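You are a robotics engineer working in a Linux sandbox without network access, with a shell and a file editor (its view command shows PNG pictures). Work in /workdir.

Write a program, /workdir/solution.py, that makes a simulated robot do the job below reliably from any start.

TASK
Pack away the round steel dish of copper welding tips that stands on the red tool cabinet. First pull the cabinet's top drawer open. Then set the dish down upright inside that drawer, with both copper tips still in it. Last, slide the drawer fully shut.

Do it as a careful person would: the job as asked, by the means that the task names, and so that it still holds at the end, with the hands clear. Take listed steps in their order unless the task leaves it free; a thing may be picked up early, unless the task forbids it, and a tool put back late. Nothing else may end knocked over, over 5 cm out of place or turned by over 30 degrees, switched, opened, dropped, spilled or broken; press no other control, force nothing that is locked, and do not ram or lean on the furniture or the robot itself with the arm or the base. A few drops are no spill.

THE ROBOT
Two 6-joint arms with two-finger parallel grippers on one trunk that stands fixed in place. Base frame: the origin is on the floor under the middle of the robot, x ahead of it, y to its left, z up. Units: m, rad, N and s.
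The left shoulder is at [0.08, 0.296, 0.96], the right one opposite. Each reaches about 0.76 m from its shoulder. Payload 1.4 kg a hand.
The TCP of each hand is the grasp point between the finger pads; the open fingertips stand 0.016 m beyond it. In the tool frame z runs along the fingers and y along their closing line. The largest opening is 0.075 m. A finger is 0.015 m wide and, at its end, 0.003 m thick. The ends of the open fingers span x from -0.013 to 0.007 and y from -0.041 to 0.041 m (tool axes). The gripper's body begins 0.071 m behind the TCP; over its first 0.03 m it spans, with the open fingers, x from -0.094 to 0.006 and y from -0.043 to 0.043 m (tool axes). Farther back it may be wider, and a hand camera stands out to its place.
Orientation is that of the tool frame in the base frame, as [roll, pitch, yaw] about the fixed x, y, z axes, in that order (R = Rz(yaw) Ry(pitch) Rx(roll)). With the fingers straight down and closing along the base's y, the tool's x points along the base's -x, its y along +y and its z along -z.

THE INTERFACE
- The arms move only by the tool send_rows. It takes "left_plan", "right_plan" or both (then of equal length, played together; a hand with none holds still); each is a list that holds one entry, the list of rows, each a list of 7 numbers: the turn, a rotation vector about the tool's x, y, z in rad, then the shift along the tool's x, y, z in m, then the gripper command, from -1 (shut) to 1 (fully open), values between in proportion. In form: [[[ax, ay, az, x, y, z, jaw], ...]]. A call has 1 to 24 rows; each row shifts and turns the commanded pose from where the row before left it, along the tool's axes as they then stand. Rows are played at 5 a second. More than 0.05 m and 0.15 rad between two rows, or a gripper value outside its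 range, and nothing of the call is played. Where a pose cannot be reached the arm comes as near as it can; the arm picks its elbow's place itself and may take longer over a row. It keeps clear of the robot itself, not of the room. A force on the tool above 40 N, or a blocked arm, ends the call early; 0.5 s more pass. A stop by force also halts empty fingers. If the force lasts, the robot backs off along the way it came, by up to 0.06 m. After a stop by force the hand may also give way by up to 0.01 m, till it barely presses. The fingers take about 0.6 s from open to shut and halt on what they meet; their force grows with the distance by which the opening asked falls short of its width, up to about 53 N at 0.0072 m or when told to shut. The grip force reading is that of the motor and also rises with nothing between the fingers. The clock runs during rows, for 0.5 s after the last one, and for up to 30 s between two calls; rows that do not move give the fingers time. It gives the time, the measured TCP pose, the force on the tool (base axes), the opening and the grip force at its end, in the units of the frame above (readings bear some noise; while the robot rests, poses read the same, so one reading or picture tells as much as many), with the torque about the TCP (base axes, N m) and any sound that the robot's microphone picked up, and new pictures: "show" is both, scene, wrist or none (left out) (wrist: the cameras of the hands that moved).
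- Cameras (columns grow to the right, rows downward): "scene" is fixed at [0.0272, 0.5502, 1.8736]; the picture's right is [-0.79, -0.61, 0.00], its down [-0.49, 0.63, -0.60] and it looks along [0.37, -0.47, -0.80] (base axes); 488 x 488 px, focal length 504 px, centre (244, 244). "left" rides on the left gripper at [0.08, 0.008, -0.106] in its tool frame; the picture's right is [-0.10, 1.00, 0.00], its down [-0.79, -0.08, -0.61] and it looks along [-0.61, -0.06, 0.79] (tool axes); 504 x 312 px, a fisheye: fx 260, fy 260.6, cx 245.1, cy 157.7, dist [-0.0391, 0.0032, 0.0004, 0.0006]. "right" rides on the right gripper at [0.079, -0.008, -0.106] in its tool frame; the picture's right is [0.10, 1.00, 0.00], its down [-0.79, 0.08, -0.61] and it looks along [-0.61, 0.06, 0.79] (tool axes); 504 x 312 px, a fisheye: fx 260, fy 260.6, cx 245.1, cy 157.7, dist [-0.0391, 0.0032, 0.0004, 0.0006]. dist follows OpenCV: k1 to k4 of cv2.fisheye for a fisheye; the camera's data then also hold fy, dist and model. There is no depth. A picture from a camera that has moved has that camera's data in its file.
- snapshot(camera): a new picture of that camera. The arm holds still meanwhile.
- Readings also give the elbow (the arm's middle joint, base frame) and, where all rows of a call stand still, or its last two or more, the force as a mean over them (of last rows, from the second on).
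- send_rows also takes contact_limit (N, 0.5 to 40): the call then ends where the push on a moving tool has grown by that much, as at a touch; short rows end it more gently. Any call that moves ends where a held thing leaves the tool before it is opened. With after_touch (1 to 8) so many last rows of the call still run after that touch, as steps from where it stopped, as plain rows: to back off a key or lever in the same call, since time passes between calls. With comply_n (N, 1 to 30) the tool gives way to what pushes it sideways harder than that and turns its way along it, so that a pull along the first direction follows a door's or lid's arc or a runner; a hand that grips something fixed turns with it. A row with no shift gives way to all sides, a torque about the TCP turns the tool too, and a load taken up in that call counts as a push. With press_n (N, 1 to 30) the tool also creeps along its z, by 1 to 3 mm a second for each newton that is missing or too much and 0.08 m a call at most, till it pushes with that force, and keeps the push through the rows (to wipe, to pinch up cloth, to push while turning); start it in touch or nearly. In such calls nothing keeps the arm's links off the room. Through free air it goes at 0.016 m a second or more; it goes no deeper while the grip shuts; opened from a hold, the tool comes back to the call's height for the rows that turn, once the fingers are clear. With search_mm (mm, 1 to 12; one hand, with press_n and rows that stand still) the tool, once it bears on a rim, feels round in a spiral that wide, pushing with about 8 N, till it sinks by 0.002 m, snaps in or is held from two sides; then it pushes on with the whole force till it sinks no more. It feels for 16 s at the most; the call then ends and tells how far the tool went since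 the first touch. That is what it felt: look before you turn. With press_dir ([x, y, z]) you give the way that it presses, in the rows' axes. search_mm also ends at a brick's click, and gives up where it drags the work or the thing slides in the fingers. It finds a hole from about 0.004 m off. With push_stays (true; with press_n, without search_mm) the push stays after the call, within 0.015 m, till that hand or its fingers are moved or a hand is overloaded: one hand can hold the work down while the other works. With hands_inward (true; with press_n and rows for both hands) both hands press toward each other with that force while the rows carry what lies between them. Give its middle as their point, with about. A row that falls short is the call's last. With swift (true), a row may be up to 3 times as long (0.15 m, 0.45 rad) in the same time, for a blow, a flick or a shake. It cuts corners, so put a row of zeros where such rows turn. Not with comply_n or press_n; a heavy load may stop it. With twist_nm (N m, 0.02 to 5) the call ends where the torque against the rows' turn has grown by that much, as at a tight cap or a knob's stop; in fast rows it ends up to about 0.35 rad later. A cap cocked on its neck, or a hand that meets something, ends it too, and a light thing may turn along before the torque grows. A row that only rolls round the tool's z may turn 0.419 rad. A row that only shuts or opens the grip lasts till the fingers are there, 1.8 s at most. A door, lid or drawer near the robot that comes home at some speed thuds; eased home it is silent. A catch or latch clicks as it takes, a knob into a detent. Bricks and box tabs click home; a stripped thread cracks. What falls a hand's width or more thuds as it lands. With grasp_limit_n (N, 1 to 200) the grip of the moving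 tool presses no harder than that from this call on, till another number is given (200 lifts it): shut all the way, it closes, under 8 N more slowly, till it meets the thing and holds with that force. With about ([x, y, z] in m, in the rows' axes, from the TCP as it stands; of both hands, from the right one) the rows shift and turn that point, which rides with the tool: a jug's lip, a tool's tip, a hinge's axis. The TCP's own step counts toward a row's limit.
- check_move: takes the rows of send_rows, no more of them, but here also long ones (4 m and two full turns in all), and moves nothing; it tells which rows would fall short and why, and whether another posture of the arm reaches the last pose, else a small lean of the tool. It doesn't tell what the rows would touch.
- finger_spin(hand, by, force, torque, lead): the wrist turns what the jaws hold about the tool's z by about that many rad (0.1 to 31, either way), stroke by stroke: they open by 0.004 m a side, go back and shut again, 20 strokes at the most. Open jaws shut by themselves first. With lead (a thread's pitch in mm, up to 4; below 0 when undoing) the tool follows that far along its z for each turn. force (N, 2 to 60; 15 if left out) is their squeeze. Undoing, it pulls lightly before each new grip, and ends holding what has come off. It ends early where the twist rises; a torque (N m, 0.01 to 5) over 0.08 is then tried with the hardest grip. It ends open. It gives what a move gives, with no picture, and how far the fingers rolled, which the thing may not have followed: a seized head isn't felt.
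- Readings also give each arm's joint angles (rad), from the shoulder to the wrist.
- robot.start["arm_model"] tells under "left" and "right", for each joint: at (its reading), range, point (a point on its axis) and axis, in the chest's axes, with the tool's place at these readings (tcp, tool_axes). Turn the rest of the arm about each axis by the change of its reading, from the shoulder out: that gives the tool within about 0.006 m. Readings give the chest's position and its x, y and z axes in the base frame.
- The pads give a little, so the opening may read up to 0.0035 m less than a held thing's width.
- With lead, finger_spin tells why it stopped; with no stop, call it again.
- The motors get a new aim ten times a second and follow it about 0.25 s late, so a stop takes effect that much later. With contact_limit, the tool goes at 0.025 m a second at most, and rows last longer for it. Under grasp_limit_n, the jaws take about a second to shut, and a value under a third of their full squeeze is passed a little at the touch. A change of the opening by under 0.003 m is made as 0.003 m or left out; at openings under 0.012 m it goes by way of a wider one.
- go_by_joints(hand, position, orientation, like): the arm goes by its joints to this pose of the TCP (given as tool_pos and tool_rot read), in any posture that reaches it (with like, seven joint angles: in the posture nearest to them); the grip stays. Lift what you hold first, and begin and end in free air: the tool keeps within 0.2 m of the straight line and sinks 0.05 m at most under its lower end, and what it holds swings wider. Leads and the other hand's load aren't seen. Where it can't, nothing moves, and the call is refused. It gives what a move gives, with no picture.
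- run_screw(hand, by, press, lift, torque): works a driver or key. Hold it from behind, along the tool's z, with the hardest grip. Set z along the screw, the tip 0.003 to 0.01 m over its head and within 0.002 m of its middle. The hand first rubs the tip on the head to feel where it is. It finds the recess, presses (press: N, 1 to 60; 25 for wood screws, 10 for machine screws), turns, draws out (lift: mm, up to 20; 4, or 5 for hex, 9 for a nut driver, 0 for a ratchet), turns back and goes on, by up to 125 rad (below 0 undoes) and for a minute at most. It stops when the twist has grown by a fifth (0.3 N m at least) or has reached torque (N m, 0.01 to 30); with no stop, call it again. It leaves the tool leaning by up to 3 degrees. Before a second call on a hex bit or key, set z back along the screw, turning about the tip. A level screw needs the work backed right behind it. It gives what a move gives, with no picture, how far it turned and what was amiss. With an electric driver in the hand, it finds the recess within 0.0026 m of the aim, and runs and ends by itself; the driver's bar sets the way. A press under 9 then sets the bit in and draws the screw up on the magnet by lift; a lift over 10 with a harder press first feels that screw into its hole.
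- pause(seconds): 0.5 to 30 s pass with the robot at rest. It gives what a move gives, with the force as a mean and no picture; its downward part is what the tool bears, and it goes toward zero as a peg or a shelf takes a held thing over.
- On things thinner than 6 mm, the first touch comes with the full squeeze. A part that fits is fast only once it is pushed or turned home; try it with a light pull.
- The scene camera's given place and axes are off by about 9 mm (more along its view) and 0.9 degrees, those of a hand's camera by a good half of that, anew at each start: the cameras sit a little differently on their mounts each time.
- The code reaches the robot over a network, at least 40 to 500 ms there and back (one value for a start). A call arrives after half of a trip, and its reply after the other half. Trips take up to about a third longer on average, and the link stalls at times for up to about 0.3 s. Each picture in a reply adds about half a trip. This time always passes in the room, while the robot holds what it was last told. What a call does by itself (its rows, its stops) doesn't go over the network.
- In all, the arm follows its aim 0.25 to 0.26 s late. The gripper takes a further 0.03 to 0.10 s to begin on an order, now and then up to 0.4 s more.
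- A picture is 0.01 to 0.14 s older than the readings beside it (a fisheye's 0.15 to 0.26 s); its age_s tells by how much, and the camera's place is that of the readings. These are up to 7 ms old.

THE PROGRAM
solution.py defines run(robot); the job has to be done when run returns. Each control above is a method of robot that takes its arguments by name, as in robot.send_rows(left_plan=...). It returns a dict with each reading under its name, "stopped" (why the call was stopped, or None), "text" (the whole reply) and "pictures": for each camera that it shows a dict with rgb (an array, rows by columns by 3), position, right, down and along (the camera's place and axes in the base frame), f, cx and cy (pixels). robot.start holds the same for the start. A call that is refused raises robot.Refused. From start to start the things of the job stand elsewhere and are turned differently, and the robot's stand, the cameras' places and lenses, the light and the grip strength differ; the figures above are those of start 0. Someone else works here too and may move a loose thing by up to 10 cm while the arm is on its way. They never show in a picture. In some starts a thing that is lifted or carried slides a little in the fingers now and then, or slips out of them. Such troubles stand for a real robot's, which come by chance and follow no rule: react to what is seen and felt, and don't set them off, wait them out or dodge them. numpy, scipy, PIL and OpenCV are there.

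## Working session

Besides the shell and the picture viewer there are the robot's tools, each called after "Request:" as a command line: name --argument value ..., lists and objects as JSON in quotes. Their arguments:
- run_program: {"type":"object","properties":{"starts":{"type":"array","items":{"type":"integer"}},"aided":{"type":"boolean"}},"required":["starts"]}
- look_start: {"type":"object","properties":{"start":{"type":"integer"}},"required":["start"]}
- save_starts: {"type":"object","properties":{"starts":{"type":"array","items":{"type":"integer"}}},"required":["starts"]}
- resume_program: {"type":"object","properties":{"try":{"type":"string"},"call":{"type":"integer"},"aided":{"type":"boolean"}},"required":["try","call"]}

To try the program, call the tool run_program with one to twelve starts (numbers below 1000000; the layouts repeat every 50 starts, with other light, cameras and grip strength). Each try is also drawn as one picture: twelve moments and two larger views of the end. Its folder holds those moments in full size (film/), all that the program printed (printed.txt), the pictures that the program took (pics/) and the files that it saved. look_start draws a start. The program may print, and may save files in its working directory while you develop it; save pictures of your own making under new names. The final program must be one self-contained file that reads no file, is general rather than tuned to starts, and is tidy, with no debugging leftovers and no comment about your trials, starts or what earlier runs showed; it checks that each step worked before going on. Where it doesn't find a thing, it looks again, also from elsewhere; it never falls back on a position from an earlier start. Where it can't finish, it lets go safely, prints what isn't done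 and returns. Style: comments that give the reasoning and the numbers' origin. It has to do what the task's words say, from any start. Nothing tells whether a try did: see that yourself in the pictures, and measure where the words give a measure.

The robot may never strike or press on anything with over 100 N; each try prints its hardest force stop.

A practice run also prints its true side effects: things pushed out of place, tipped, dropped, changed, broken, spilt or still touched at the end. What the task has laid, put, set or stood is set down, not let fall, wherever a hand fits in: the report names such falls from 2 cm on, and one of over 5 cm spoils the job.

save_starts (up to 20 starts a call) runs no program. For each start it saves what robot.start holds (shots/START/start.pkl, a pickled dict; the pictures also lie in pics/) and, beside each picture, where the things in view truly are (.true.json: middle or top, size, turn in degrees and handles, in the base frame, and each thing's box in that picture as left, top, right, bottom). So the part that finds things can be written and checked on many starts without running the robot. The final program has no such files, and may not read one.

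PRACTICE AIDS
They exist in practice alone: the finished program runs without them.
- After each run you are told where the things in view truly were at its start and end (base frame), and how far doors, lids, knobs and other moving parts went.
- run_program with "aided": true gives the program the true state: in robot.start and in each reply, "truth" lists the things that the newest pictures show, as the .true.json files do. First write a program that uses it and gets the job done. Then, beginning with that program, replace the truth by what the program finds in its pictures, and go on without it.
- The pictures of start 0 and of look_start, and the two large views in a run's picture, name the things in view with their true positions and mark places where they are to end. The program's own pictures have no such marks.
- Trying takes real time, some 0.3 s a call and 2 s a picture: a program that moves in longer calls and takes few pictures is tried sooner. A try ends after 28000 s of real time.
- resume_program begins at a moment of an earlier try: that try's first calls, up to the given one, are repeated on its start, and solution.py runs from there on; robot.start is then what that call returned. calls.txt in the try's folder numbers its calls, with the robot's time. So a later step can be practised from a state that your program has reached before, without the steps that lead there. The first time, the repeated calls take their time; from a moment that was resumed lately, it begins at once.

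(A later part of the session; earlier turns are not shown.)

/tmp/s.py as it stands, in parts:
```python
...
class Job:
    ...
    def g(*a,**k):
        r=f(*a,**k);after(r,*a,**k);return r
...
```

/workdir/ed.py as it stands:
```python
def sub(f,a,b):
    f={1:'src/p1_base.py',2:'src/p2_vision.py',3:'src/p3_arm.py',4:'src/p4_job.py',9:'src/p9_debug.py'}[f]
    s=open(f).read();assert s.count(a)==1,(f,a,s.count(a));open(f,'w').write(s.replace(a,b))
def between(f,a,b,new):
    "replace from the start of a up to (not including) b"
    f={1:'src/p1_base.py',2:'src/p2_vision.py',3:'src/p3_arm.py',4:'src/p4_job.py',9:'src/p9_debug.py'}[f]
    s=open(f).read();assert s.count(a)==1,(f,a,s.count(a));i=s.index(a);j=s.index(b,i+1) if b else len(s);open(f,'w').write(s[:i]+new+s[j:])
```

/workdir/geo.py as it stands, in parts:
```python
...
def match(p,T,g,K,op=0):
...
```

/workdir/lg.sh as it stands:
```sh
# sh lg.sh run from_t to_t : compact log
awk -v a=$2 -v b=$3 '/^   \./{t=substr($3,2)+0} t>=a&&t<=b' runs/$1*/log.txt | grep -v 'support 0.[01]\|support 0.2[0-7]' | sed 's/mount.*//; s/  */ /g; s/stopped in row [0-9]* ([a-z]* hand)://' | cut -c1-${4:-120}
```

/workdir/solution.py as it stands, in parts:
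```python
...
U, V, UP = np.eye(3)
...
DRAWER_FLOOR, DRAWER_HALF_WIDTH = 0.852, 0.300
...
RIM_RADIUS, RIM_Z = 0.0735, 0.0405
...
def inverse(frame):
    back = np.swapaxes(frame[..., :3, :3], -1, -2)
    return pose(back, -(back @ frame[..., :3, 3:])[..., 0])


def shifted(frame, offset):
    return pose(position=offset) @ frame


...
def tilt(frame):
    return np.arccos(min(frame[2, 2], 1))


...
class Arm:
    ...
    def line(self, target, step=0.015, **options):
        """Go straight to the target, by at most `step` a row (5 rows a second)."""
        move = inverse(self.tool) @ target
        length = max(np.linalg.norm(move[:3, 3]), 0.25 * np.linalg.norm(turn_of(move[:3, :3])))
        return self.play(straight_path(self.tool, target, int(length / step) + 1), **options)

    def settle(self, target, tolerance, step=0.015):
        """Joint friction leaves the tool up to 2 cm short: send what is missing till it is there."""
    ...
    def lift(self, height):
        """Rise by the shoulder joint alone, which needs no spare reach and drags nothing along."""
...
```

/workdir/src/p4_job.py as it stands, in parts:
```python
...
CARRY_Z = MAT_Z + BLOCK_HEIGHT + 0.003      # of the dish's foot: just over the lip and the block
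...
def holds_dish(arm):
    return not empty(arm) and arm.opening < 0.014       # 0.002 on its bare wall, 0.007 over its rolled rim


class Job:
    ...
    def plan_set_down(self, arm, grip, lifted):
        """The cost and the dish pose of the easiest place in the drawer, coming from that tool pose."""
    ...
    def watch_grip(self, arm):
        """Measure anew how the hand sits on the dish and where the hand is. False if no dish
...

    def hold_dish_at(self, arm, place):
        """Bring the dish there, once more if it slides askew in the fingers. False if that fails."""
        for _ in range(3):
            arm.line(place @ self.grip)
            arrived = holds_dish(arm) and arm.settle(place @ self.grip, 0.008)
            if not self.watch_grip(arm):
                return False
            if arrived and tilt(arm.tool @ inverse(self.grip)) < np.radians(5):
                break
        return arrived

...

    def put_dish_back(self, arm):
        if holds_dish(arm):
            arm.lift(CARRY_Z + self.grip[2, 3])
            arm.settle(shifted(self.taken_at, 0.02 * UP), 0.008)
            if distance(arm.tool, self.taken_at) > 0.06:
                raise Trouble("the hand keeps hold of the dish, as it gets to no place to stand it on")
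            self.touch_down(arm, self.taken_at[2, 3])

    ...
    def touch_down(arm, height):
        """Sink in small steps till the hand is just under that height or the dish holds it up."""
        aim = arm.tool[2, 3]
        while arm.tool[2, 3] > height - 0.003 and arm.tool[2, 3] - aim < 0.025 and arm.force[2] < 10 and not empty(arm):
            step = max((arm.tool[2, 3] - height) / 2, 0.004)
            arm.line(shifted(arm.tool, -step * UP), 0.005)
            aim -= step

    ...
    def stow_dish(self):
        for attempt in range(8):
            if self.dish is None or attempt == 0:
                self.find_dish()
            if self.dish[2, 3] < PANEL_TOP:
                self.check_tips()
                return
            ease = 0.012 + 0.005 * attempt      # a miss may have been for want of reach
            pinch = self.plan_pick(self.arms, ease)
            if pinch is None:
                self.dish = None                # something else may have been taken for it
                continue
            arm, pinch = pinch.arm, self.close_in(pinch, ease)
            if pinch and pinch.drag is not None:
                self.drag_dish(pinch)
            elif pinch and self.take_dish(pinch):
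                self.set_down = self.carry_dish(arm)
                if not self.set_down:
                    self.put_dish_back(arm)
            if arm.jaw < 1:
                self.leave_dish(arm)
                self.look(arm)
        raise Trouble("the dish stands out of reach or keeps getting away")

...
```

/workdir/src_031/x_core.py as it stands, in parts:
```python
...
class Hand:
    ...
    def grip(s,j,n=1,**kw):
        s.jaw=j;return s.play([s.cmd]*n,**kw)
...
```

```bash
cd /workdir && cat src/p1_base.py; sh lg.sh 089_start541 45 75
```

```text
"""Pack the steel dish of copper tips away in the top drawer of the red tool cabinet.

The scene camera finds the cabinet and the dish. One hand pinches the drawer's pull from above
and below and draws it out. The hand that reaches the dish best pinches its wall, carries it low
over the drawer and sets it down by feel; a dish at the edge of reach is first dragged nearer.
Once the dish is seen standing in the drawer with both tips, the drawer is eased shut.

The hands lie up to 2 cm and 6 degrees from where they are read, so before each fine move the
hand's own camera measures its pose against the cabinet's edges.

Places are given in the cabinet's frame: the origin is on the floor under the middle of the shut
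top pull, u runs into the cabinet, v along its front to the left, z up. Units: m, rad, N.
"""
import collections
import itertools

import cv2
import numpy as np
from scipy.optimize import least_squares
from scipy.spatial.transform import Rotation

U, V, UP = np.eye(3)

# The cabinet's build, measured by fitting boxes to its edges in pictures from many sides.
FRONT, BACK, HALF_WIDTH = 0.033, 0.490, 0.339
MAT_Z, LIP_Z, LIP_WIDTH = 0.960, 0.966, 0.0077
PULL_FRONT, PULL_HALF_LENGTH = -0.002, 0.290
PULL_BOTTOM, PULL_TOP = 0.9005, 0.9237
PULL_Z = (PULL_BOTTOM + PULL_TOP) / 2
DRAWER_PITCH = 0.0935                       # from one pull to the next
PANEL_BACK, PANEL_HALF_WIDTH = 0.050, 0.315  # the drawer's red front panel
PANEL_BOTTOM, PANEL_TOP = 0.835, 0.926
DRAWER_FLOOR, DRAWER_HALF_WIDTH = 0.852, 0.300
SLOT_TOP = 0.930                            # upper edge of the hole that the drawer runs in
BLOCK_HEIGHT = 0.030                        # the cork sanding block that shares the mat

# The dish, measured the same way; heights count from the underside of its foot.
RIM_RADIUS, RIM_Z = 0.0735, 0.0405
BOWL_RADIUS, BOWL_Z = 0.060, 0.014
FOOT_RADIUS = 0.042
WALL_FLARE = np.radians(18)
TIP_RADIUS = 0.004
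CLEAR_OF_LIP = FRONT + LIP_WIDTH + FOOT_RADIUS      # the least u at which it stands flat on the mat

FULL_OPENING = 0.075


class Trouble(Exception):
    """A step cannot be finished; the message says why."""


def unit(vector):
    vector = np.asarray(vector, float)
    return vector / np.maximum(np.linalg.norm(vector, axis=-1, keepdims=True), 1e-12)


def turn(rotation_vector):
    vectors = np.array(rotation_vector, float)
    return Rotation.from_rotvec(vectors.reshape(-1, 3)).as_matrix().reshape(vectors.shape + (3,))


def turn_of(rotation):
    return Rotation.from_matrix(np.array(rotation)).as_rotvec()


def pose(rotation=np.eye(3), position=np.zeros(3)):
    """4x4 poses; like the helpers below it also takes whole stacks of them."""
    result = np.zeros(np.broadcast_shapes(np.shape(rotation)[:-2], np.shape(position)[:-1]) + (4, 4))
    result[..., :3, :3], result[..., :3, 3], result[..., 3, 3] = rotation, position, 1
    return result


def inverse(frame):
    back = np.swapaxes(frame[..., :3, :3], -1, -2)
    return pose(back, -(back @ frame[..., :3, 3:])[..., 0])


def shifted(frame, offset):
    return pose(position=offset) @ frame


def backed_off(tool, gap):
    """The tool drawn back along its fingers."""
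    return tool @ pose(position=[0, 0, -gap])


def distance(first, second):
    return np.linalg.norm((first - second)[:3, 3])


def tilt(frame):
    return np.arccos(min(frame[2, 2], 1))


def transform(frame, points):
    return np.asarray(points) @ np.swapaxes(frame[..., :3, :3], -1, -2) + frame[..., None, :3, 3]


def nudged(frame, change, pivot):
    """The frame turned about the pivot by change[:3], then shifted by change[3:]."""
    rotation = turn(change[..., :3])
    return pose(rotation, pivot - rotation @ pivot + change[..., 3:]) @ frame


def combinations(*choices):
    """Every combination of the choices, as one flat array for each."""
    return [grid.ravel() for grid in np.meshgrid(*choices, indexing="ij")]


def ramp(value, low, high):
    return np.clip((value - low) / (high - low), 0, 1)


def ring(radius, height, count):
    """Points on a level circle, and the circle's direction at each."""
    angle = np.linspace(0, 2 * np.pi, count, endpoint=False)
    outward = np.c_[np.cos(angle), np.sin(angle), 0 * angle]
    return outward * radius + UP * height, np.cross(UP, outward)


def box(u, v, z):
    """An upright box as its lowest and highest corner."""
    return np.sort([u, v, z], axis=1).T


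# The robot's cross beam and mast in the base frame, measured in the scene camera's pictures.
BEAM = box((-0.16, 0.16), (-0.43, 0.43), (0, 0.85))
MAST = box((-0.12, 0.03), (-0.05, 0.05), (0, 2))

DISH_BOX = box((-RIM_RADIUS, RIM_RADIUS), (-RIM_RADIUS, RIM_RADIUS), (0, RIM_Z))


 . l t45 d [ 7 -5 -32] at [ 90 90 1031] F [ 5 -9 5] w27.7 g0 x0.1 sl 27 
 . l t46 d [0 0 0] at [ 90 90 1031] F [ 2 -5 3] w27.7 g0 x0.1 sl 27 
locate #9 left True 105 rot [-0.5 -2. -0.5] pos [-7 -8 1] 
fit_dish #9 [111 10 960] tilt [-0.2 0.5] support 0.68
fit_dish #9 [111 10 960] tilt [-0.3 0.5] support 0.68
tips#9:1
 . l t48 d [0 0 0] at [ 88 87 1031] F [ 3 -6 2] w27.7 g0 x0.1 sl 27 
 . l t50 d [ 13 -9 -37] at [ 101 79 1006] F [ 2 -5 2] w27.7 g0 x0.1 sl 26 
 . l t50 d [ 0 -1 -12] at [102 79 992] F [-2 2 -1] w27.7 g0 x-0.0 sl 25 
 . l t53 d [0 0 0] at [103 78 992] F [-2 2 1] w4.5 g11 x2.0 sl 25 
 . l t54 d [0 0 0] at [103 79 991] F [-2 3 0] w3.9 g52 x0.6 sl 25 
 . l t56 d [-3 5 54] at [ 94 91 1013] F [-1 -1 -5] w4.2 g52 x0.1 sl 25 
 . l t57 d [-1 2 14] at [ 92 95 1026] F [ 2 -5 -2] w4.2 g52 x0.1 sl 25 
 . l t58 d [0 0 0] at [ 92 95 1026] F [ 2 -5 -2] w4.2 g53 x-0.0 sl 25 
fit_dish #10 [100 25 992] tilt [-0.4 0.5] support 0.58
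fit_dish #10 [100 24 992] tilt [-0. 0.5] support 0.58
locate #10 left True 91 rot [-0.1 -1.9 -0.6] pos [ -8 -10 0] 
held r69.8 z34.6 az97 flare21.4 twist7.8 slant-14.4 roll-1
 . l t62 d [-164 -24 2] at [ -70 70 1025] F [ 2 -5 -1] w2.5 g52 x0.2 sl 25 
 . l t63 d [0 0 0] at [ -70 70 1025] F [ 1 -5 -1] w2.2 g52 x0.1 sl 25 
fit_dish #11 [-68 2 983] tilt [-14. -0.1] support 0.56
fit_dish #11 [-69 -2 981] tilt [-13.4 -0. ] support 0.61
locate #11 left True 37 rot [-0.5 -2.2 -0.8] pos [ -5 -10 2] 
held r73.1 z42.6 az103 flare21.4 twist7.0 slant-1.2 roll-1
 . l t66 d [-12 3 9] at [ -78 66 1056] F [0 0 0] w0.0 g40 x0.5 sl 29 [' the held thing left the tool; the commanded pose
held NOTHING
 . l t67 d [0 0 0] at [ -78 66 1056] F [-1 0 0] w28.0 g0 x0.3 sl 30 
 . l t69 d [-1 26 73] at [ -79 93 1131] F [-3 6 -7] w28.0 g0 x0.1 sl 8 
 . l t70 d [0 0 0] at [ -80 93 1130] F [0 0 0] w75.0 g0 x0.6 sl 7 
 . l t71 d [0 0 0] at [ -80 93 1130] F [0 0 0] w75.0 g0 x0.1 sl 7 
locate #12 left True 57 rot [-0.6 -2.1 -1. ] pos [ -5 -10 4] 
fit_dish #12 [-80 11 860] tilt [0.6 0.4] support 0.60
fit_dish #12 [-78 13 864] tilt [ 0.4 -0.6] support 0.66
tips#12:0
 . l t75 d [ 47 0 -137] at [-33 90 995] F [ 3 -4 4] w75.0 g0 x0.2 sl 47 
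```

```bash
cd /workdir && sh lg.sh 089_start538 55 140 140
```

```text
 . l t56 d [0 0 0] at [ 90 88 1026] F [ 2 -5 3] w28.2 g0 x0.5 sl 26 
locate #9 left True 111 rot [-0.9 -1.1 -0.7] pos [-1 -7 0] 
fit_dish #9 [111 10 960] tilt [ 0.4 -0.1] support 0.69
fit_dish #9 [111 10 960] tilt [ 0.4 -0.1] support 0.69
tips#9:2
 . l t59 d [0 0 0] at [ 89 86 1027] F [ 2 -5 2] w28.2 g0 x1.0 sl 26 
 . l t61 d [ 12 -8 -32] at [ 100 79 1006] F [-1 0 2] w28.2 g0 x0.4 sl 27 
 . l t62 d [ 1 -1 -11] at [101 78 993] F [ 0 -1 2] w28.2 g0 x0.4 sl 27 
 . l t65 d [0 0 0] at [101 77 992] F [ 1 -2 4] w4.8 g11 x2.4 sl 27 
 . l t67 d [0 0 0] at [101 78 992] F [-2 4 0] w4.3 g52 x1.0 sl 27 
 . l t69 d [-3 5 53] at [ 95 89 1022] F [ 2 -3 0] w2.8 g52 x0.4 sl 26 
 . l t70 d [0 1 5] at [ 94 90 1021] F [ 3 -7 0] w2.8 g52 x0.5 sl 26 
 . l t71 d [0 1 7] at [ 92 92 1023] F [ 1 -4 -2] w2.6 g52 x0.4 sl 26 
 . l t72 d [0 1 5] at [ 90 93 1027] F [ 7 -10 0] w2.6 g52 x0.4 sl 26 
 . l t73 d [0 0 0] at [ 90 94 1028] F [ 2 -3 -2] w2.6 g52 x0.4 sl 26 
fit_dish #10 [100 30 977] tilt [ 0.7 -6.1] support 0.53
fit_dish #10 [101 27 975] tilt [ 1.9 -5.2] support 0.59
locate #10 left True 107 rot [-0.6 -0.9 -0.7] pos [ 0 -10 -1] 
held r72.6 z46.1 az97 flare28.4 twist4.9 slant-14.6 roll-1
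 . l t78 d [-165 -101 13] at [ 15 35 1059] F [0 0 0] w0.0 g4 x0.3 sl 26 [' the held thing left the tool; the commanded pose is now the measu
held NOTHING
 . l t79 d [0 0 0] at [ 16 36 1059] F [0 0 0] w28.0 g0 x0.6 sl 25 
 . l t81 d [-17 28 74] at [ -1 62 1131] F [ 0 5 -6] w28.0 g0 x0.4 sl 23 
 . l t83 d [0 0 0] at [ -1 63 1133] F [0 0 2] w74.8 g0 x0.8 sl 22 
 . l t84 d [0 0 0] at [ -1 63 1133] F [1 0 2] w74.8 g0 x0.4 sl 22 
locate #11 left True 99 rot [-0.5 -0.6 -0.7] pos [ 4 -7 4] 
fit_dish #11 [ 51 -1 971] tilt [11. 0.2] support 0.64
fit_dish #11 [ 52 -1 971] tilt [9.8 0.2] support 0.66
fit_dish #11 [ 52 1 973] tilt [ 9.4 -1. ] support 0.66
tips#11:2
plan_pick ('left', 'r68.5 z34.5 az91 flare24.0 twist6.1 slant-14.7 roll-1', '')
 . l t90 d [ 48 25 -60] at [ 51 91 1084] F [-3 6 -2] w74.8 g0 x1.0 sl 15 
 . l t91 d [0 0 0] at [ 50 91 1084] F [-2 2 0] w74.8 g0 x0.5 sl 14 
locate #12 left True 107 rot [-0.2 -0.9 -0.9] pos [ 4 -9 6] 
fit_dish #12 [ 53 1 974] tilt [11. -0.2] support 0.74
fit_dish #12 [ 54 2 975] tilt [11.1 -0.8] support 0.78
fit_dish #12 [ 54 2 975] tilt [11.1 -0.5] support 0.78
tips#12:2
plan_pick ('left', 'r68.5 z34.7 az149 flare21.0 twist-6.3 slant26.2 roll1', '')
 . l t104 d [-36 -21 9] at [ 14 70 1090] F [-4 4 -3] w74.8 g0 x0.4 sl 13 
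 . l t105 d [0 0 0] at [ 14 70 1090] F [-4 3 -2] w74.8 g0 x0.4 sl 13 
locate #13 left True 191 rot [-0.6 -1.8 -0.8] pos [ 0 -2 2] 
fit_dish #13 [ 51 3 970] tilt [10.1 0.2] support 0.49
fit_dish #13 [ 51 3 970] tilt [9.2 0.2] support 0.54
fit_dish #13 [ 52 4 970] tilt [ 8.7 -0.8] support 0.53
tips#13:1
 . l t109 d [0 0 0] at [ 10 75 1082] F [-5 5 -6] w27.8 g0 x1.2 sl 14 
 . l t111 d [-11 -24 -39] at [ 0 51 1042] F [ 7 -7 3] w27.8 g0 x0.5 sl 7 
 . l t112 d [0 0 0] at [ 0 51 1041] F [ 3 -3 2] w27.8 g0 x0.4 sl 7 
locate #14 left True 111 rot [-0.4 -1.5 -0.6] pos [ 2 -3 2] 
fit_dish #14 [ 50 2 969] tilt [11.1 -0.3] support 0.54
fit_dish #14 [ 50 1 969] tilt [10.5 -0.2] support 0.56
fit_dish #14 [ 52 0 967] tilt [9.6 0.8] support 0.56
tips#14:2
 . l t116 d [0 0 0] at [ 2 51 1041] F [ 4 -3 2] w27.8 g0 x1.1 sl 7 
 . l t118 d [ -3 -14 -27] at [ 1 39 1024] F [ 2 -2 3] w27.8 g0 x0.5 sl 13 
 . l t119 d [ -2 -2 -10] at [ -2 37 1012] F [ 1 -1 1] w27.8 g0 x0.4 sl 15 
 . l t122 d [0 0 0] at [ -1 34 1014] F [0 1 0] w8.5 g23 x1.9 sl 15 
 . l t124 d [0 0 0] at [ -1 34 1014] F [-4 4 -1] w8.3 g40 x1.1 sl 15 
 . l t127 d [-3 4 31] at [ -6 43 1019] F [ 7 -7 0] w7.9 g42 x1.7 sl 14 
 . l t128 d [-1 1 8] at [ -7 45 1022] F [-4 4 -7] w7.8 g42 x0.6 sl 14 
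 . l t129 d [0 1 5] at [ -8 46 1025] F [ 0 1 -5] w7.7 g43 x0.4 sl 15 
 . l t130 d [0 0 0] at [ -8 47 1026] F [ 1 -2 -3] w7.7 g43 x0.4 sl 15 
fit_dish #15 [ 42 14 975] tilt [15. -0.7] support 0.47
fit_dish #15 [ 42 13 975] tilt [15.1 -0.3] support 0.47
locate #15 left True 84 rot [-0.3 -1.9 -0.3] pos [ 0 -4 0] 
held r70.0 z35.7 az150 flare24.5 twist-10.0 slant24.7 roll1
 . l t134 d [-126 8 5] at [ -96 46 1048] F [0 1 0] w0.0 g40 x0.8 sl 30 ['heard: thud', ' the held thing left the tool; the commanded pose is
held NOTHING
 . l t136 d [0 0 0] at [ -96 46 1048] F [0 0 0] w28.0 g0 x0.7 sl 30 
 . l t138 d [ 6 34 74] at [ -90 77 1114] F [-3 1 -4] w28.0 g0 x0.4 sl 34 
 . l t140 d [0 0 0] at [ -90 78 1116] F [ 0 0 -2] w74.6 g0 x0.8 sl 34 
```

```bash
cd /workdir && cat ex.py; ls runs | cut -d_ -f1 | sort | uniq -c | awk '$1>=4{printf "%s(%s) ",$2,$1}'; echo; python3 ex.py $(ls runs | cut -d_ -f1 | sort | uniq -c | awk '$1>=4 && $2>=40{printf "%s ",$2}') 2>&1 | cut -c1-200 | head -70
```

```text
# calls with excess time while the dish is held
import glob,re,sys,numpy as np
for d in sorted(sum((glob.glob('runs/%s_*'%r) for r in sys.argv[1:]),[])):
    try: L=open(d+'/log.txt').read().split('\n')
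    except: continue
    rows=[];prev=True
    for l in L:
        m=re.match(r'   \. \w t(\d+) d \[([^\]]*)\].* w(\S+) g(\d+) x(\S+)',l)
        if m: rows.append((int(m[1]),np.abs(np.array(m[2].split(),float)).max(),float(m[3]),int(m[4]),float(m[5]),prev,'left the' in l))
        prev=bool(m)
    if not rows: continue
    b=np.median([r[4] for r in rows if r[5]]);o=[]
    for p,r in zip(rows,rows[1:]):
        if r[2]<25 and p[2]<25 and r[1]>0 and (r[4]>b*(1.3 if r[5] else 2.6)+.33 or abs(r[2]-p[2])>.9): o.append('t%d w%.1f>%.1f g%d x%.1f%s;'%(r[0],p[2],r[2],r[3],r[4],'L'*r[6]))
    if o: print(d[5:],'b%.1f'%b,*o)
015(4) 018(4) 024(8) 027(6) 031(12) 034(12) 038(6) 039(4) 040(12) 042(11) 046(8) 051(6) 052(9) 053(6) 058(8) 060(7) 064(8) 068(12) 069(12) 084(8) 087(12) 089(12) 
060_start350 b0.2 t101 w13.0>12.0 g0 x1.2L; t146 w16.2>14.5 g4 x1.4L;
060_start367 b0.3 t138 w8.0>6.5 g36 x0.3;
060_start409 b0.1 t73 w19.8>19.4 g0 x0.8L;
064_start313 b0.2 t118 w3.6>3.6 g56 x1.0; t130 w3.6>2.4 g57 x0.4;
064_start417 b0.4 t143 w8.2>6.6 g46 x1.0;
068_start501 b0.3 t143 w10.4>9.2 g54 x0.7;
068_start507 b0.4 t78 w5.7>4.0 g50 x1.0;
069_start513 b0.2 t69 w19.6>18.9 g3 x0.6;
069_start514 b0.4 t75 w14.9>15.2 g0 x1.3L; t132 w16.1>14.9 g0 x0.7L;
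069_start519 b0.1 t68 w17.5>16.0 g0 x0.8L;
069_start523 b0.1 t55 w13.9>9.6 g18 x0.3; t56 w9.6>13.9 g0 x0.4L; t107 w14.5>13.5 g1 x0.1;
084_start35 b0.2 t204 w11.8>11.2 g3 x0.6L;
084_start36 b0.2 t40 w17.9>17.4 g0 x1.0L; t144 w20.3>19.7 g4 x0.8L;
084_start504 b0.2 t53 w17.3>17.1 g6 x0.6L; t313 w19.0>19.0 g0 x0.6;
084_start519 b0.1 t168 w12.9>11.8 g1 x0.5L;
084_start523 b0.1 t166 w12.2>10.9 g0 x0.6L;
087_start527 b0.1 t55 w7.9>6.8 g48 x0.5;
087_start529 b0.4 t69 w5.6>2.5 g55 x0.9;
089_start538 b0.4 t69 w4.3>2.8 g52 x0.4; t78 w2.6>0.0 g4 x0.3L; t127 w8.3>7.9 g42 x1.7; t134 w7.7>0.0 g40 x0.8L;
089_start541 b0.1 t62 w4.2>2.5 g52 x0.2; t66 w2.2>0.0 g40 x0.5L;
```

```bash
cd /workdir && cat > sl.py <<'E'
# carries in which the grip changed or the dish was lost
import glob,re,sys,numpy as np
n=0;nruns=0
for d in sorted(glob.glob('runs/0*')):
    if int(d[5:8])<int(sys.argv[1]): continue
    try: L=open(d+'/log.txt').read().split('\n')
    except: continue
    cs=[];cur=None;t=0;w=0;z0=None
    for l in L:
        m=re.match(r'   \. \w t(\d+) d \[([^\]]*)\] at \[([^\]]*)\].* w(\S+) g(\d+)',l)
        if m:
            t=int(m[1]);w=float(m[4]);g=int(m[5]);at=np.array(m[3].split(),float)
            if cur is None and g>30 and 1.2<w<14: cur=['t%d w%.1f'%(t,w)];zs=[z0];lost=False;lw=w
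            elif cur is not None:
                if w<1.2 and not lost: cur.append('LOST t%d u%d z%d'%(t,at[0],at[2]));lost=True
                elif w>20: cs.append((cur,zs,lost));cur=None
                elif abs(w-lw)>.9: cur.append('t%d w%.1f'%(t,w))
                lw=w
        m=re.match(r'plan_pick .*z([\d.]+) az',l)
        if m: z0=float(m[1])
        m=re.match(r'held r\S+ z([\d.]+)',l)
        if m and cur is not None: cur.append('z%.0f@%d'%(float(m[1]),t));zs.append(float(m[1]))
    nruns+=bool(cs)
    for c,zs,lost in cs:
        n+=1
        zs=[z for z in zs if z]
        if lost or (zs and max(zs)>40): print(d[5:],*c)
print(n,nruns)
E
python3 sl.py 30 | cut -c1-150
```

```text
031_start123 t66 w8.6 z37@72 z39@79 z40@84 z40@88
031_start127 t57 w7.7 t60 w5.0 z43@64 LOST t67 u63 z1057
031_start127 t100 w6.7 z36@105 z37@110 z39@114 z40@117
031_start129 t56 w5.3 z37@60 z40@65 z41@68 z42@72
031_start130 t61 w9.2 z36@68 z38@75 z39@80 z40@83
031_start133 t55 w7.0 LOST t61 u45 z1058
034_start150 t51 w10.2 LOST t56 u86 z1043
034_start150 t92 w7.0 z40@97 z39@103 z40@107 z43@110
034_start152 t65 w6.8 z37@72 t78 w5.5 z41@78 z43@84 z42@88
034_start154 t54 w7.6 z40@60 z41@65 z41@69 z41@73
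034_start159 t54 w8.4 z37@59 z38@64 z39@68 z43@71
034_start163 t64 w7.0 z38@70 z43@80 z44@84 z44@88
034_start164 t58 w7.3 z38@66 z41@71 z42@75 z43@79 z43@83
034_start167 t70 w8.6 z38@76 z40@81 z41@85 z46@89
034_start169 t59 w9.0 t61 w7.2 z38@66 z39@72 z44@77 z44@80
034_start180 t58 w9.9 z37@64 z37@71 z38@76 z44@79
034_start193 t56 w7.7 t60 w5.3 z38@62 z40@67 z43@71 z44@74 z44@79
034_start197 t55 w6.0 z41@62 t66 w4.2 z45@67 z47@70 z48@75
038_start151 t139 w10.3 z39@147 z43@153 z44@156 z47@160 z47@164
038_start164 t119 w8.3 z39@126 z39@134 z40@139 z43@144
040_start251 t111 w10.8 z40@115 z43@121 z44@124 z45@129
040_start257 t61 w2.7 z38@64 z39@70 z42@73 z43@77
040_start260 t63 w2.3 z40@66 LOST t70 u-52 z1055
042_start252 t116 w6.8 z39@123 z39@128 z40@132 z40@136
042_start260 t62 w6.4 z36@66 LOST t70 u-98 z1046
042_start285 t130 w5.0 t133 w13.3 t134 w5.0 z36@134 z39@140 z40@144 z43@148
046_start150 t137 w9.3 z40@142 z41@148 z42@152 z43@155
046_start201 t107 w10.2 z37@112 z41@119 z39@124 z39@128
046_start252 t107 w7.5 z40@111 z41@116 z42@122 z44@127
046_start287 t57 w6.9 z38@63 z39@69 z40@74 z44@77
051_start252 t154 w6.8 z38@158 z39@163 z40@168 z41@171
051_start302 t129 w7.8 z38@136 z38@142 z40@146 t150 w6.3 z41@152
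051_start317 t117 w6.7 z35@121 z37@126 z38@130 z42@134
052_start295 t59 w3.1 z43@62 z47@68 z49@72 z50@76
052_start309 t192 w8.3 t194 w6.7 z39@197 z41@203 z42@207 z43@211
052_start314 t151 w8.0 z39@155 z40@160 z41@165 z43@168
053_start301 t114 w10.6 z40@120 z42@126 z42@130 z42@134
053_start313 t112 w3.6 z44@116 z48@122 z49@126 z49@131
053_start314 t110 w8.7 z33@114 t118 w7.2 z36@120 z38@124 z41@127
053_start323 t103 w4.6 z39@107 z38@112 z38@116 z41@120
060_start351 t119 w10.1 z36@125 z40@133 z42@137 z41@140 z42@146
060_start367 t127 w8.4 z40@132 t138 w6.5 t139 w5.3 z40@139 z42@143 z42@147 z42@152
060_start409 t113 w5.8 z40@117 z42@122 z44@127 z44@131
060_start463 t106 w4.0 z37@110 z38@116 z40@121 z40@125
064_start313 t115 w3.6 z40@121 z42@127 t130 w2.4 z43@132 z44@137
064_start414 t120 w7.8 z40@124 z39@130 z43@134 z40@139
064_start417 t137 w8.2 t143 w6.6 z40@145 z42@152 z44@158 z44@163
065_start3 t126 w2.6 z38@130 z41@135 z42@139 z41@143
068_start501 t131 w11.3 z40@138 t143 w9.2 z41@146 z41@150 z41@154 z40@159
068_start507 t68 w5.7 z33@72 t78 w4.0 z42@79 z46@83 z47@87 z46@93
068_start509 t120 w5.3 z38@124 z40@129 z41@134 z41@137
069_start513 t102 w3.5 z36@106 z39@111 z40@114 z42@119
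069_start514 t175 w2.5 z39@180 z41@185 z40@189 z41@194
069_start517 t131 w8.1 z39@138 z40@145 z42@149 z42@154
069_start519 t100 w6.1 z40@104 z37@110 z40@114 z38@118
087_start527 t53 w7.9 t55 w6.8 z39@58 z41@63 z42@66 z41@70
087_start529 t65 w5.6 t69 w2.5 z41@70 z43@75 z48@80 z49@85
089_start538 t67 w4.3 t69 w2.8 z46@73 LOST t78 u15 z1059
089_start538 t124 w8.3 z36@130 LOST t134 u-96 z1048
089_start541 t54 w3.9 z35@58 t62 w2.5 z43@63 LOST t66 u-78 z1056
089_start543 t120 w6.9 z38@124 z39@130 z40@134 z40@138
089_start546 t57 w3.1 z38@61 z42@66 z42@69 z42@73
161 151
```

```bash
cd /workdir && ls runs/089_start541 runs/089_start538; cat runs/089_start541/printed.txt; tail -5 runs/089_start541/calls.txt | cut -c1-200; sh lg.sh 089_start538 140 400 130 | grep -v '^ \. ' | head -40
```

```text
runs/089_start538:
calls.txt
film
film.png
log.txt
pics
printed.txt
solution.py
views.pkl

runs/089_start541:
calls.txt
film
film.png
log.txt
pics
printed.txt
solution.py
views.pkl
Not done: set the dish down. It slipped from the fingers and fell into the drawer, where it stands upright with both tips in it; the drawer is shut.
51 92.7 s send_rows
52 93.4 s send_rows
53 94.8 s send_rows
54 98.0 s send_rows
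55 98.1 s snapshot
locate #16 left True 234 rot [-0.4 -2.2 -0.4] pos [-2 -4 0] 
fit_dish #16 [-34 -2 855] tilt [-1.3 0.9] support 0.68
fit_dish #16 [-37 0 862] tilt [-0.8 -0.1] support 0.71
tips#16:0
locate #17 left True 123 rot [-1.2 -1.3 -0.4] pos [ 2 -4 0] 
fit_dish #17 [-37 -3 852] tilt [-0.6 1. ] support 0.38
fit_dish #17 [-37 -4 851] tilt [-0.6 1. ] support 0.38
tips#17:1
locate #18 left True 183 rot [-0.2 -1.9 -0.6] pos [ 1 -10 -4] 
fit_dish #18 [ 33 -290 973] tilt [17.5 -0. ] support -0.00
fit_dish #18 [-33 -9 851] tilt [-1.1 0.1] support 0.61
fit_dish #18 [-33 -9 851] tilt [-1.1 0.1] support 0.61
tips#18:1
locate #19 left True 168 rot [-1. -1.2 -1. ] pos [ 2 -7 -1] 
fit_dish #19 [-34 -4 854] tilt [-0.1 0.5] support 0.68
fit_dish #19 [-34 -4 854] tilt [0. 0.4] support 0.68
tips#19:1
Not done: set the dish down in it with both tips; slide the drawer shut (fewer than two copper tips show in the dish).
```

```bash
cd /workdir && cat ed.py mk.sh && python3 - <<'E'
from ed import *
between(4,'    def hold_dish_at(self, arm, place):','    def put_dish_back(self, arm):','''    def hold_dish_at(self, arm, place, allowed_tilt):
        """Bring the dish there, once more if it slides askew in the fingers. False if that fails."""
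        for _ in range(3):
            arm.line(place @ self.grip)
            arrived = holds_dish(arm) and arm.settle(place @ self.grip, 0.008)
            if not self.watch_grip(arm):
                return False
            if arrived and tilt(arm.tool @ inverse(self.grip)) < allowed_tilt:
                break
        return arrived

    def carry_dish(self, arm, least_hold):
        """Lift the dish, carry it low and level, and stand it in the drawer. False if that fails,
        or if it hangs by less than `least_hold` of its wall while it can still be put back."""
        arm.lift(CARRY_Z + self.grip[2, 3])
        if not self.watch_grip(arm) or RIM_Z + FINGERTIP - self.grip[2, 3] < least_hold:
            return False
        cost, place = self.plan_set_down(arm, self.grip, arm.tool)
        if not np.isfinite(cost):
            return False
        # A dish that hangs askew is levelled on its way down rather than kept high for that.
        for height, allowed_tilt in ((CARRY_Z - DRAWER_FLOOR, 25), (0.045, 25), (0.02, 5)):
            if not self.hold_dish_at(arm, shifted(place, height * UP), np.radians(allowed_tilt)):
                return False
        self.touch_down(arm, (place @ self.grip)[2, 3])
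        return True

''')
sub(4,"self.set_down = self.carry_dish(arm)","self.set_down = self.carry_dish(arm, 0.015 - 0.0015 * attempt)     # a full hold is 0.021")
sub(1,"FULL_OPENING = 0.075\n","FULL_OPENING, FINGERTIP = 0.075, 0.016      # the gripper's; its fingers end that far beyond the TCP\n")
E
grep -n "def put_dish_back" -B3 -A3 src/p4_job.py | head -30; sh mk.sh; python3 -c "import ast;ast.parse(open('solution.py').read())"
```

```text
def sub(f,a,b):
    f={1:'src/p1_base.py',2:'src/p2_vision.py',3:'src/p3_arm.py',4:'src/p4_job.py',9:'src/p9_debug.py'}[f]
    s=open(f).read();assert s.count(a)==1,(f,a,s.count(a));open(f,'w').write(s.replace(a,b))
def between(f,a,b,new):
    "replace from the start of a up to (not including) b"
    f={1:'src/p1_base.py',2:'src/p2_vision.py',3:'src/p3_arm.py',4:'src/p4_job.py',9:'src/p9_debug.py'}[f]
    s=open(f).read();assert s.count(a)==1,(f,a,s.count(a));i=s.index(a);j=s.index(b,i+1) if b else len(s);open(f,'w').write(s[:i]+new+s[j:])
cd /workdir; python3 - "$1" <<'P'
import sys
s='\n\n\n'.join(open('src/'+f).read().strip('\n') for f in ('p1_base.py','p2_vision.py','p3_arm.py','p4_job.py'))+'\n'
open('solution.py','w').write(s if sys.argv[1]=='final' else s+open('src/p9_debug.py').read())
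P
python3 -c "import solution"
432-        self.touch_down(arm, (place @ self.grip)[2, 3])
433-        return True
434-
435:    def put_dish_back(self, arm):
436-        if holds_dish(arm):
437-            arm.lift(CARRY_Z + self.grip[2, 3])
438-            arm.settle(shifted(self.taken_at, 0.02 * UP), 0.008)
```

Request:
run_program --starts '[538,541,529]'

```text
start 538: the program ran to its end; ended at 139 s after 71 calls; force stops 0; side effects: none; picture: runs/090_start538/film.png
truly, at the start (base frame, m): top tool cabinet drawer middle [0.673, 0.206, 0.872], slid to 0.0 (shut 0.0, open 0.375); steel parts dish middle [0.63, 0.176, 0.981], turned -45.0 degrees; sanding block middle [0.516, 0.332, 0.975], turned 45.0 degrees; new contact tip middle [0.616, 0.19, 0.977], turned -45.0 degrees; new contact tip middle [0.644, 0.162, 0.977], turned -45.0 degrees; second tool cabinet drawer middle [0.673, 0.206, 0.779], slid to 0.0 (shut 0.0, open 0.375); ink pad middle [0.863, 0.31, 0.966], turned -45.0 degrees; third tool cabinet drawer middle [0.673, 0.206, 0.685], slid to 0.0 (shut 0.0, open 0.375); vice handle middle [0.698, -0.603, 0.928], turned to 0.0 degrees (shut 0.0, open 8640.0)
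truly, at the end (base frame, m): top tool cabinet drawer middle [0.673, 0.206, 0.872], slid to 0.0 (shut 0.0, open 0.375); steel parts dish middle [0.679, 0.218, 0.873], turned -70.0 degrees; sanding block middle [0.516, 0.332, 0.975], turned 45.0 degrees; new contact tip middle [0.672, 0.237, 0.87], turned -70.0 degrees; new contact tip middle [0.686, 0.2, 0.87], turned -70.0 degrees; vice handle middle [0.698, -0.603, 0.928], turned to 0.0 degrees (shut 0.0, open 8640.0); second tool cabinet drawer middle [0.673, 0.206, 0.779], slid to 0.0 (shut 0.0, open 0.375)
truly, parts that move: top tool cabinet drawer slides from 0 (shut) to 375 (open) mm: 0 at the start, 0 to 264.2 on the way, 0 at the end; second tool cabinet drawer slides from 0 (shut) to 375 (open) mm: 0 at the start, 0 to 0 on the way, 0 at the end; third tool cabinet drawer slides from 0 (shut) to 375 (open) mm: 0 at the start, 0 to 0 on the way, 0 at the end; vice handle turns from 0 (shut) to 8640 (open) degrees: 0 at the start, 0 to 0 on the way, 0 at the end; fourth tool cabinet drawer slides from 0 (shut) to 375 (open) mm: 0 at the start, 0 to 0 on the way, 0 at the end
Done: the dish stands in the shut top drawer with both tips in it.

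start 541: the program ran to its end; ended at 106 s after 67 calls; force stops 0; side effects: none; picture: runs/090_start541/film.png
truly, at the start (base frame, m): top tool cabinet drawer middle [0.673, 0.206, 0.872], slid to 0.0 (shut 0.0, open 0.375); steel parts dish middle [0.631, 0.175, 0.981], turned -45.0 degrees; sanding block middle [0.516, 0.332, 0.975], turned 45.0 degrees; new contact tip middle [0.617, 0.19, 0.977], turned -45.0 degrees; new contact tip middle [0.645, 0.161, 0.977], turned -45.0 degrees; second tool cabinet drawer middle [0.673, 0.206, 0.779], slid to 0.0 (shut 0.0, open 0.375); ink pad middle [0.864, 0.31, 0.966], turned -45.0 degrees; third tool cabinet drawer middle [0.673, 0.206, 0.685], slid to 0.0 (shut 0.0, open 0.375); vice handle middle [0.698, -0.603, 0.928], turned to 0.0 degrees (shut 0.0, open 8640.0)
truly, at the end (base frame, m): top tool cabinet drawer middle [0.673, 0.206, 0.872], slid to 0.0 (shut 0.0, open 0.375); steel parts dish middle [0.683, 0.21, 0.873], turned -59.0 degrees; sanding block middle [0.516, 0.332, 0.975], turned 45.0 degrees; new contact tip middle [0.673, 0.227, 0.87], turned -59.0 degrees; new contact tip middle [0.693, 0.193, 0.87], turned -59.0 degrees
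truly, parts that move: top tool cabinet drawer slides from 0 (shut) to 375 (open) mm: 0 at the start, 0 to 259.1 on the way, 0 at the end; second tool cabinet drawer slides from 0 (shut) to 375 (open) mm: 0 at the start, 0 to 0 on the way, 0 at the end; third tool cabinet drawer slides from 0 (shut) to 375 (open) mm: 0 at the start, 0 to 0 on the way, 0 at the end; vice handle turns from 0 (shut) to 8640 (open) degrees: 0 at the start, 0 to 0 on the way, 0 at the end; fourth tool cabinet drawer slides from 0 (shut) to 375 (open) mm: 0 at the start, 0 to 0 on the way, 0 at the end
Done: the dish stands in the shut top drawer with both tips in it.

start 529: the program ran to its end; ended at 174 s after 96 calls; force stops 0; side effects: none; picture: runs/090_start529/film.png
truly, at the start (base frame, m): top tool cabinet drawer middle [0.743, 0.206, 0.872], slid to 0.0 (shut 0.0, open 0.375); steel parts dish middle [0.662, 0.215, 0.981], turned -45.0 degrees; sanding block middle [0.587, 0.332, 0.975], turned 45.0 degrees; parts bin middle [0.297, 0.65, 0.86], turned -49.0 degrees; new contact tip middle [0.648, 0.229, 0.977], turned -45.0 degrees; new contact tip middle [0.676, 0.201, 0.977], turned -45.0 degrees
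truly, at the end (base frame, m): top tool cabinet drawer middle [0.743, 0.206, 0.872], slid to 0.0 (shut 0.0, open 0.375); steel parts dish middle [0.723, 0.246, 0.873], turned -66.0 degrees; sanding block middle [0.587, 0.332, 0.975], turned 45.0 degrees
truly, parts that move: top tool cabinet drawer slides from 0 (shut) to 375 (open) mm: 0 at the start, 0 to 271.7 on the way, 0 at the end; second tool cabinet drawer slides from 0 (shut) to 375 (open) mm: 0 at the start, 0 to 0 on the way, 0 at the end; third tool cabinet drawer slides from 0 (shut) to 375 (open) mm: 0 at the start, 0 to 0 on the way, 0 at the end; fourth tool cabinet drawer slides from 0 (shut) to 375 (open) mm: 0 at the start, 0 to 0 on the way, 0 at the end
Done: the dish stands in the shut top drawer with both tips in it.
```

```bash
cd /workdir && python3 ex.py 090; python3 sl.py 90; sh lg.sh 090_start538 60 105 110 | grep -v 'fit_dish\|locate'
```

```text
090_start529 b0.4 t66 w6.5>2.5 g31 x0.3;
090_start529 t63 w6.5 t66 w2.5 z42@67
4 3
 . l t60 d [0 0 0] at [ 89 88 1030] F [ 2 -4 3] w28.4 g0 x1.1 sl 27 
 . l t62 d [ 11 -11 -36] at [ 101 77 1005] F [ 1 -5 4] w28.4 g0 x0.4 sl 26 
 . l t64 d [ 0 0 -11] at [101 77 993] F [-1 1 2] w28.4 g0 x0.4 sl 26 
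 . l t66 d [0 0 0] at [102 76 991] F [-6 8 1] w5.2 g11 x2.3 sl 26 
 . l t68 d [0 0 0] at [102 76 991] F [-2 6 0] w4.6 g52 x1.0 sl 26 
 . l t70 d [-3 5 53] at [ 93 90 1012] F [ 0 0 -5] w4.6 g52 x0.4 sl 26 
 . l t72 d [-1 2 15] at [ 91 93 1024] F [ 1 -3 -4] w4.6 g52 x0.3 sl 26 
 . l t73 d [0 0 0] at [ 91 93 1024] F [ 2 -3 -3] w4.6 g52 x0.4 sl 26 
held r68.9 z34.5 az96 flare22.2 twist9.4 slant-15.0 roll-1
 . l t78 d [-164 -24 4] at [ -71 69 1026] F [ 3 -8 0] w4.6 g52 x1.1 sl 26 
 . l t79 d [0 0 0] at [ -72 69 1026] F [ 1 -4 -1] w4.6 g52 x0.4 sl 27 
held r69.2 z35.2 az94 flare22.2 twist9.4 slant-14.9 roll-1
 . l t83 d [ -2 3 -96] at [-69 62 942] F [ 0 -1 -1] w4.6 g52 x1.1 sl 26 
 . l t84 d [ -2 4 -10] at [-71 65 933] F [-1 -1 -2] w4.6 g52 x0.4 sl 25 
 . l t85 d [0 0 0] at [-71 65 933] F [ 0 0 -1] w4.6 g52 x0.4 sl 25 
held r69.2 z35.3 az92 flare22.1 twist9.6 slant-15.2 roll-1
 . l t88 d [ 3 1 -26] at [-67 65 907] F [ 0 -1 -1] w4.6 g53 x1.0 sl 20 
 . l t89 d [0 0 0] at [-67 66 907] F [-1 -1 -1] w4.6 g52 x0.5 sl 20 
held r69.1 z35.2 az92 flare22.2 twist9.7 slant-15.3 roll-1
 . l t92 d [ 0 0 -10] at [-67 65 897] F [-1 0 -2] w4.6 g52 x0.9 sl 20 
 . l t93 d [ 0 0 -5] at [-67 65 892] F [ 0 -4 0] w4.6 g53 x0.4 sl 20 
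 . l t94 d [ 0 0 -4] at [-67 64 889] F [-1 0 -1] w4.6 g52 x0.4 sl 20 
 . l t96 d [ 0 0 -4] at [-67 62 887] F [-1 1 0] w4.6 g52 x0.4 sl 19 
 . l t97 d [ 0 0 -4] at [-67 61 886] F [0 0 1] w4.6 g52 x0.4 sl 20 
 . l t98 d [ 0 0 -4] at [-66 60 885] F [-2 2 2] w4.6 g52 x0.5 sl 19 
 . l t99 d [ 0 0 -4] at [-66 60 885] F [-1 2 5] w4.6 g52 x0.4 sl 20 
 . l t100 d [ 0 0 -4] at [-66 59 885] F [-1 1 6] w4.6 g52 x0.4 sl 20 
 . l t101 d [ 0 0 -4] at [-66 59 884] F [-2 2 8] w4.6 g52 x0.4 sl 20 
 . l t102 d [ 0 0 -4] at [-66 59 884] F [-2 3 9] w4.6 g52 x0.5 sl 20 
 . l t104 d [0 0 0] at [-67 60 885] F [0 1 0] w27.6 g0 x1.5 sl 19 
```

```bash
cd /workdir && sh lg.sh 090_start529 56 112 110 | grep -v 'locate' | awk 'NR<=48'
```

```text
 . l t57 d [0 0 0] at [ 42 100 1021] F [ 5 -4 2] w27.5 g0 x0.8 sl 22 
 . l t59 d [ 6 -15 -27] at [ 46 86 1006] F [0 0 2] w27.5 g0 x0.6 sl 20 
 . l t60 d [ 2 -1 -12] at [ 48 86 994] F [-4 6 -1] w27.5 g0 x0.3 sl 19 
 . l t63 d [0 0 0] at [ 50 84 992] F [-2 3 0] w6.5 g40 x1.8 sl 19 
 . l t64 d [0 0 0] at [ 49 84 992] F [ 0 -1 2] w6.5 g51 x0.8 sl 19 
 . l t66 d [-4 4 55] at [ 40 94 1025] F [ 6 -6 0] w2.5 g31 x0.3 sl 18 
 . l t67 d [0 0 0] at [ 38 95 1022] F [ 3 -2 1] w2.3 g55 x0.4 sl 18 
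fit_dish #10 [101 73 977] tilt [ 1.7 -3.3] support 0.48
fit_dish #10 [101 73 977] tilt [ 1.2 -2.6] support 0.50
held r68.3 z41.7 az156 flare24.9 twist-6.8 slant23.1 roll1
 . l t70 d [-3 4 32] at [ 35 100 1042] F [ 7 -6 0] w2.3 g55 x0.8 sl 18 
 . l t72 d [ 15 -17 -30] at [ 48 85 1022] F [-5 5 -6] w2.3 g55 x0.3 sl 19 
 . l t73 d [ 1 -1 -10] at [ 50 83 1015] F [-1 1 -3] w2.3 g55 x0.4 sl 20 
 . l t74 d [ 0 0 -12] at [ 53 77 1010] F [ 6 -5 2] w2.3 g55 x0.3 sl 20 
 . l t76 d [ 0 0 -9] at [ 52 77 1009] F [ 4 -5 4] w2.3 g55 x0.3 sl 20 
 . l t77 d [ 0 0 -9] at [ 52 77 1008] F [ 6 -5 7] w2.2 g55 x0.4 sl 20 
 . l t78 d [ 0 0 -8] at [ 52 77 1007] F [ 3 -1 6] w2.2 g55 x0.3 sl 20 
 . l t80 d [0 0 0] at [ 52 77 1005] F [ 3 -3 1] w28.3 g0 x0.9 sl 19 
 . l t82 d [-10 30 73] at [ 48 98 1060] F [-5 4 -6] w28.3 g0 x0.4 sl 22 
 . l t83 d [-6 9 19] at [ 42 107 1082] F [-5 4 -6] w28.3 g0 x0.3 sl 16 
 . l t84 d [0 0 0] at [ 42 108 1083] F [ 0 -1 -2] w74.9 g0 x0.7 sl 16 
 . l t85 d [0 0 0] at [ 42 108 1083] F [0 0 0] w74.9 g0 x0.3 sl 16 
fit_dish #11 [122 53 963] tilt [-1.2 0.3] support 0.65
fit_dish #11 [121 54 965] tilt [-0.3 -0.2] support 0.66
tips#11:2
plan_pick ('left', 'r68.5 z34.5 az157 flare24.0 twist-6.1 slant20.6 roll1', '')
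 . l t90 d [ 8 -7 -17] at [ 48 112 1085] F [-8 8 -5] w74.9 g0 x0.8 sl 13 
 . l t91 d [0 0 0] at [ 48 112 1085] F [-3 3 -2] w74.9 g0 x0.4 sl 13 
fit_dish #12 [121 53 965] tilt [-0.3 0.3] support 0.62
fit_dish #12 [121 54 966] tilt [-0.2 0.3] support 0.64
tips#12:2
plan_pick ('left', 'r68.5 z34.5 az157 flare24.0 twist-6.1 slant20.6 roll1', '')
 . l t95 d [ -3 -5 -13] at [ 48 108 1072] F [ 2 -2 2] w74.9 g0 x0.9 sl 12 
 . l t96 d [0 0 0] at [ 48 108 1072] F [-1 2 -1] w74.9 g0 x0.4 sl 12 
fit_dish #13 [122 55 963] tilt [-1. 0.] support 0.64
fit_dish #13 [122 56 963] tilt [-0.6 -0. ] support 0.64
tips#13:2
 . l t100 d [0 0 0] at [ 48 109 1069] F [ 2 -1 2] w28.1 g0 x1.1 sl 12 
 . l t102 d [ 5 -10 -41] at [ 52 98 1020] F [ 5 -4 3] w28.1 g0 x0.4 sl 21 
 . l t104 d [1 1 8] at [ 52 99 1023] F [ 2 -1 -1] w28.1 g0 x0.4 sl 20 
 . l t104 d [0 0 0] at [ 52 99 1023] F [ 0 -1 -1] w28.1 g0 x0.3 sl 20 
fit_dish #14 [123 50 960] tilt [-1.1 0.4] support 0.60
fit_dish #14 [123 50 960] tilt [-1.1 0.4] support 0.60
tips#14:2
 . l t107 d [0 0 0] at [ 52 93 1020] F [ 1 0 -2] w28.1 g0 x0.7 sl 20 
 . l t109 d [ 8 -17 -26] at [ 61 78 1010] F [-3 4 -1] w28.1 g0 x0.4 sl 20 
 . l t110 d [ -1 -2 -15] at [ 61 77 992] F [-5 5 -2] w28.1 g0 x0.3 sl 20 
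```

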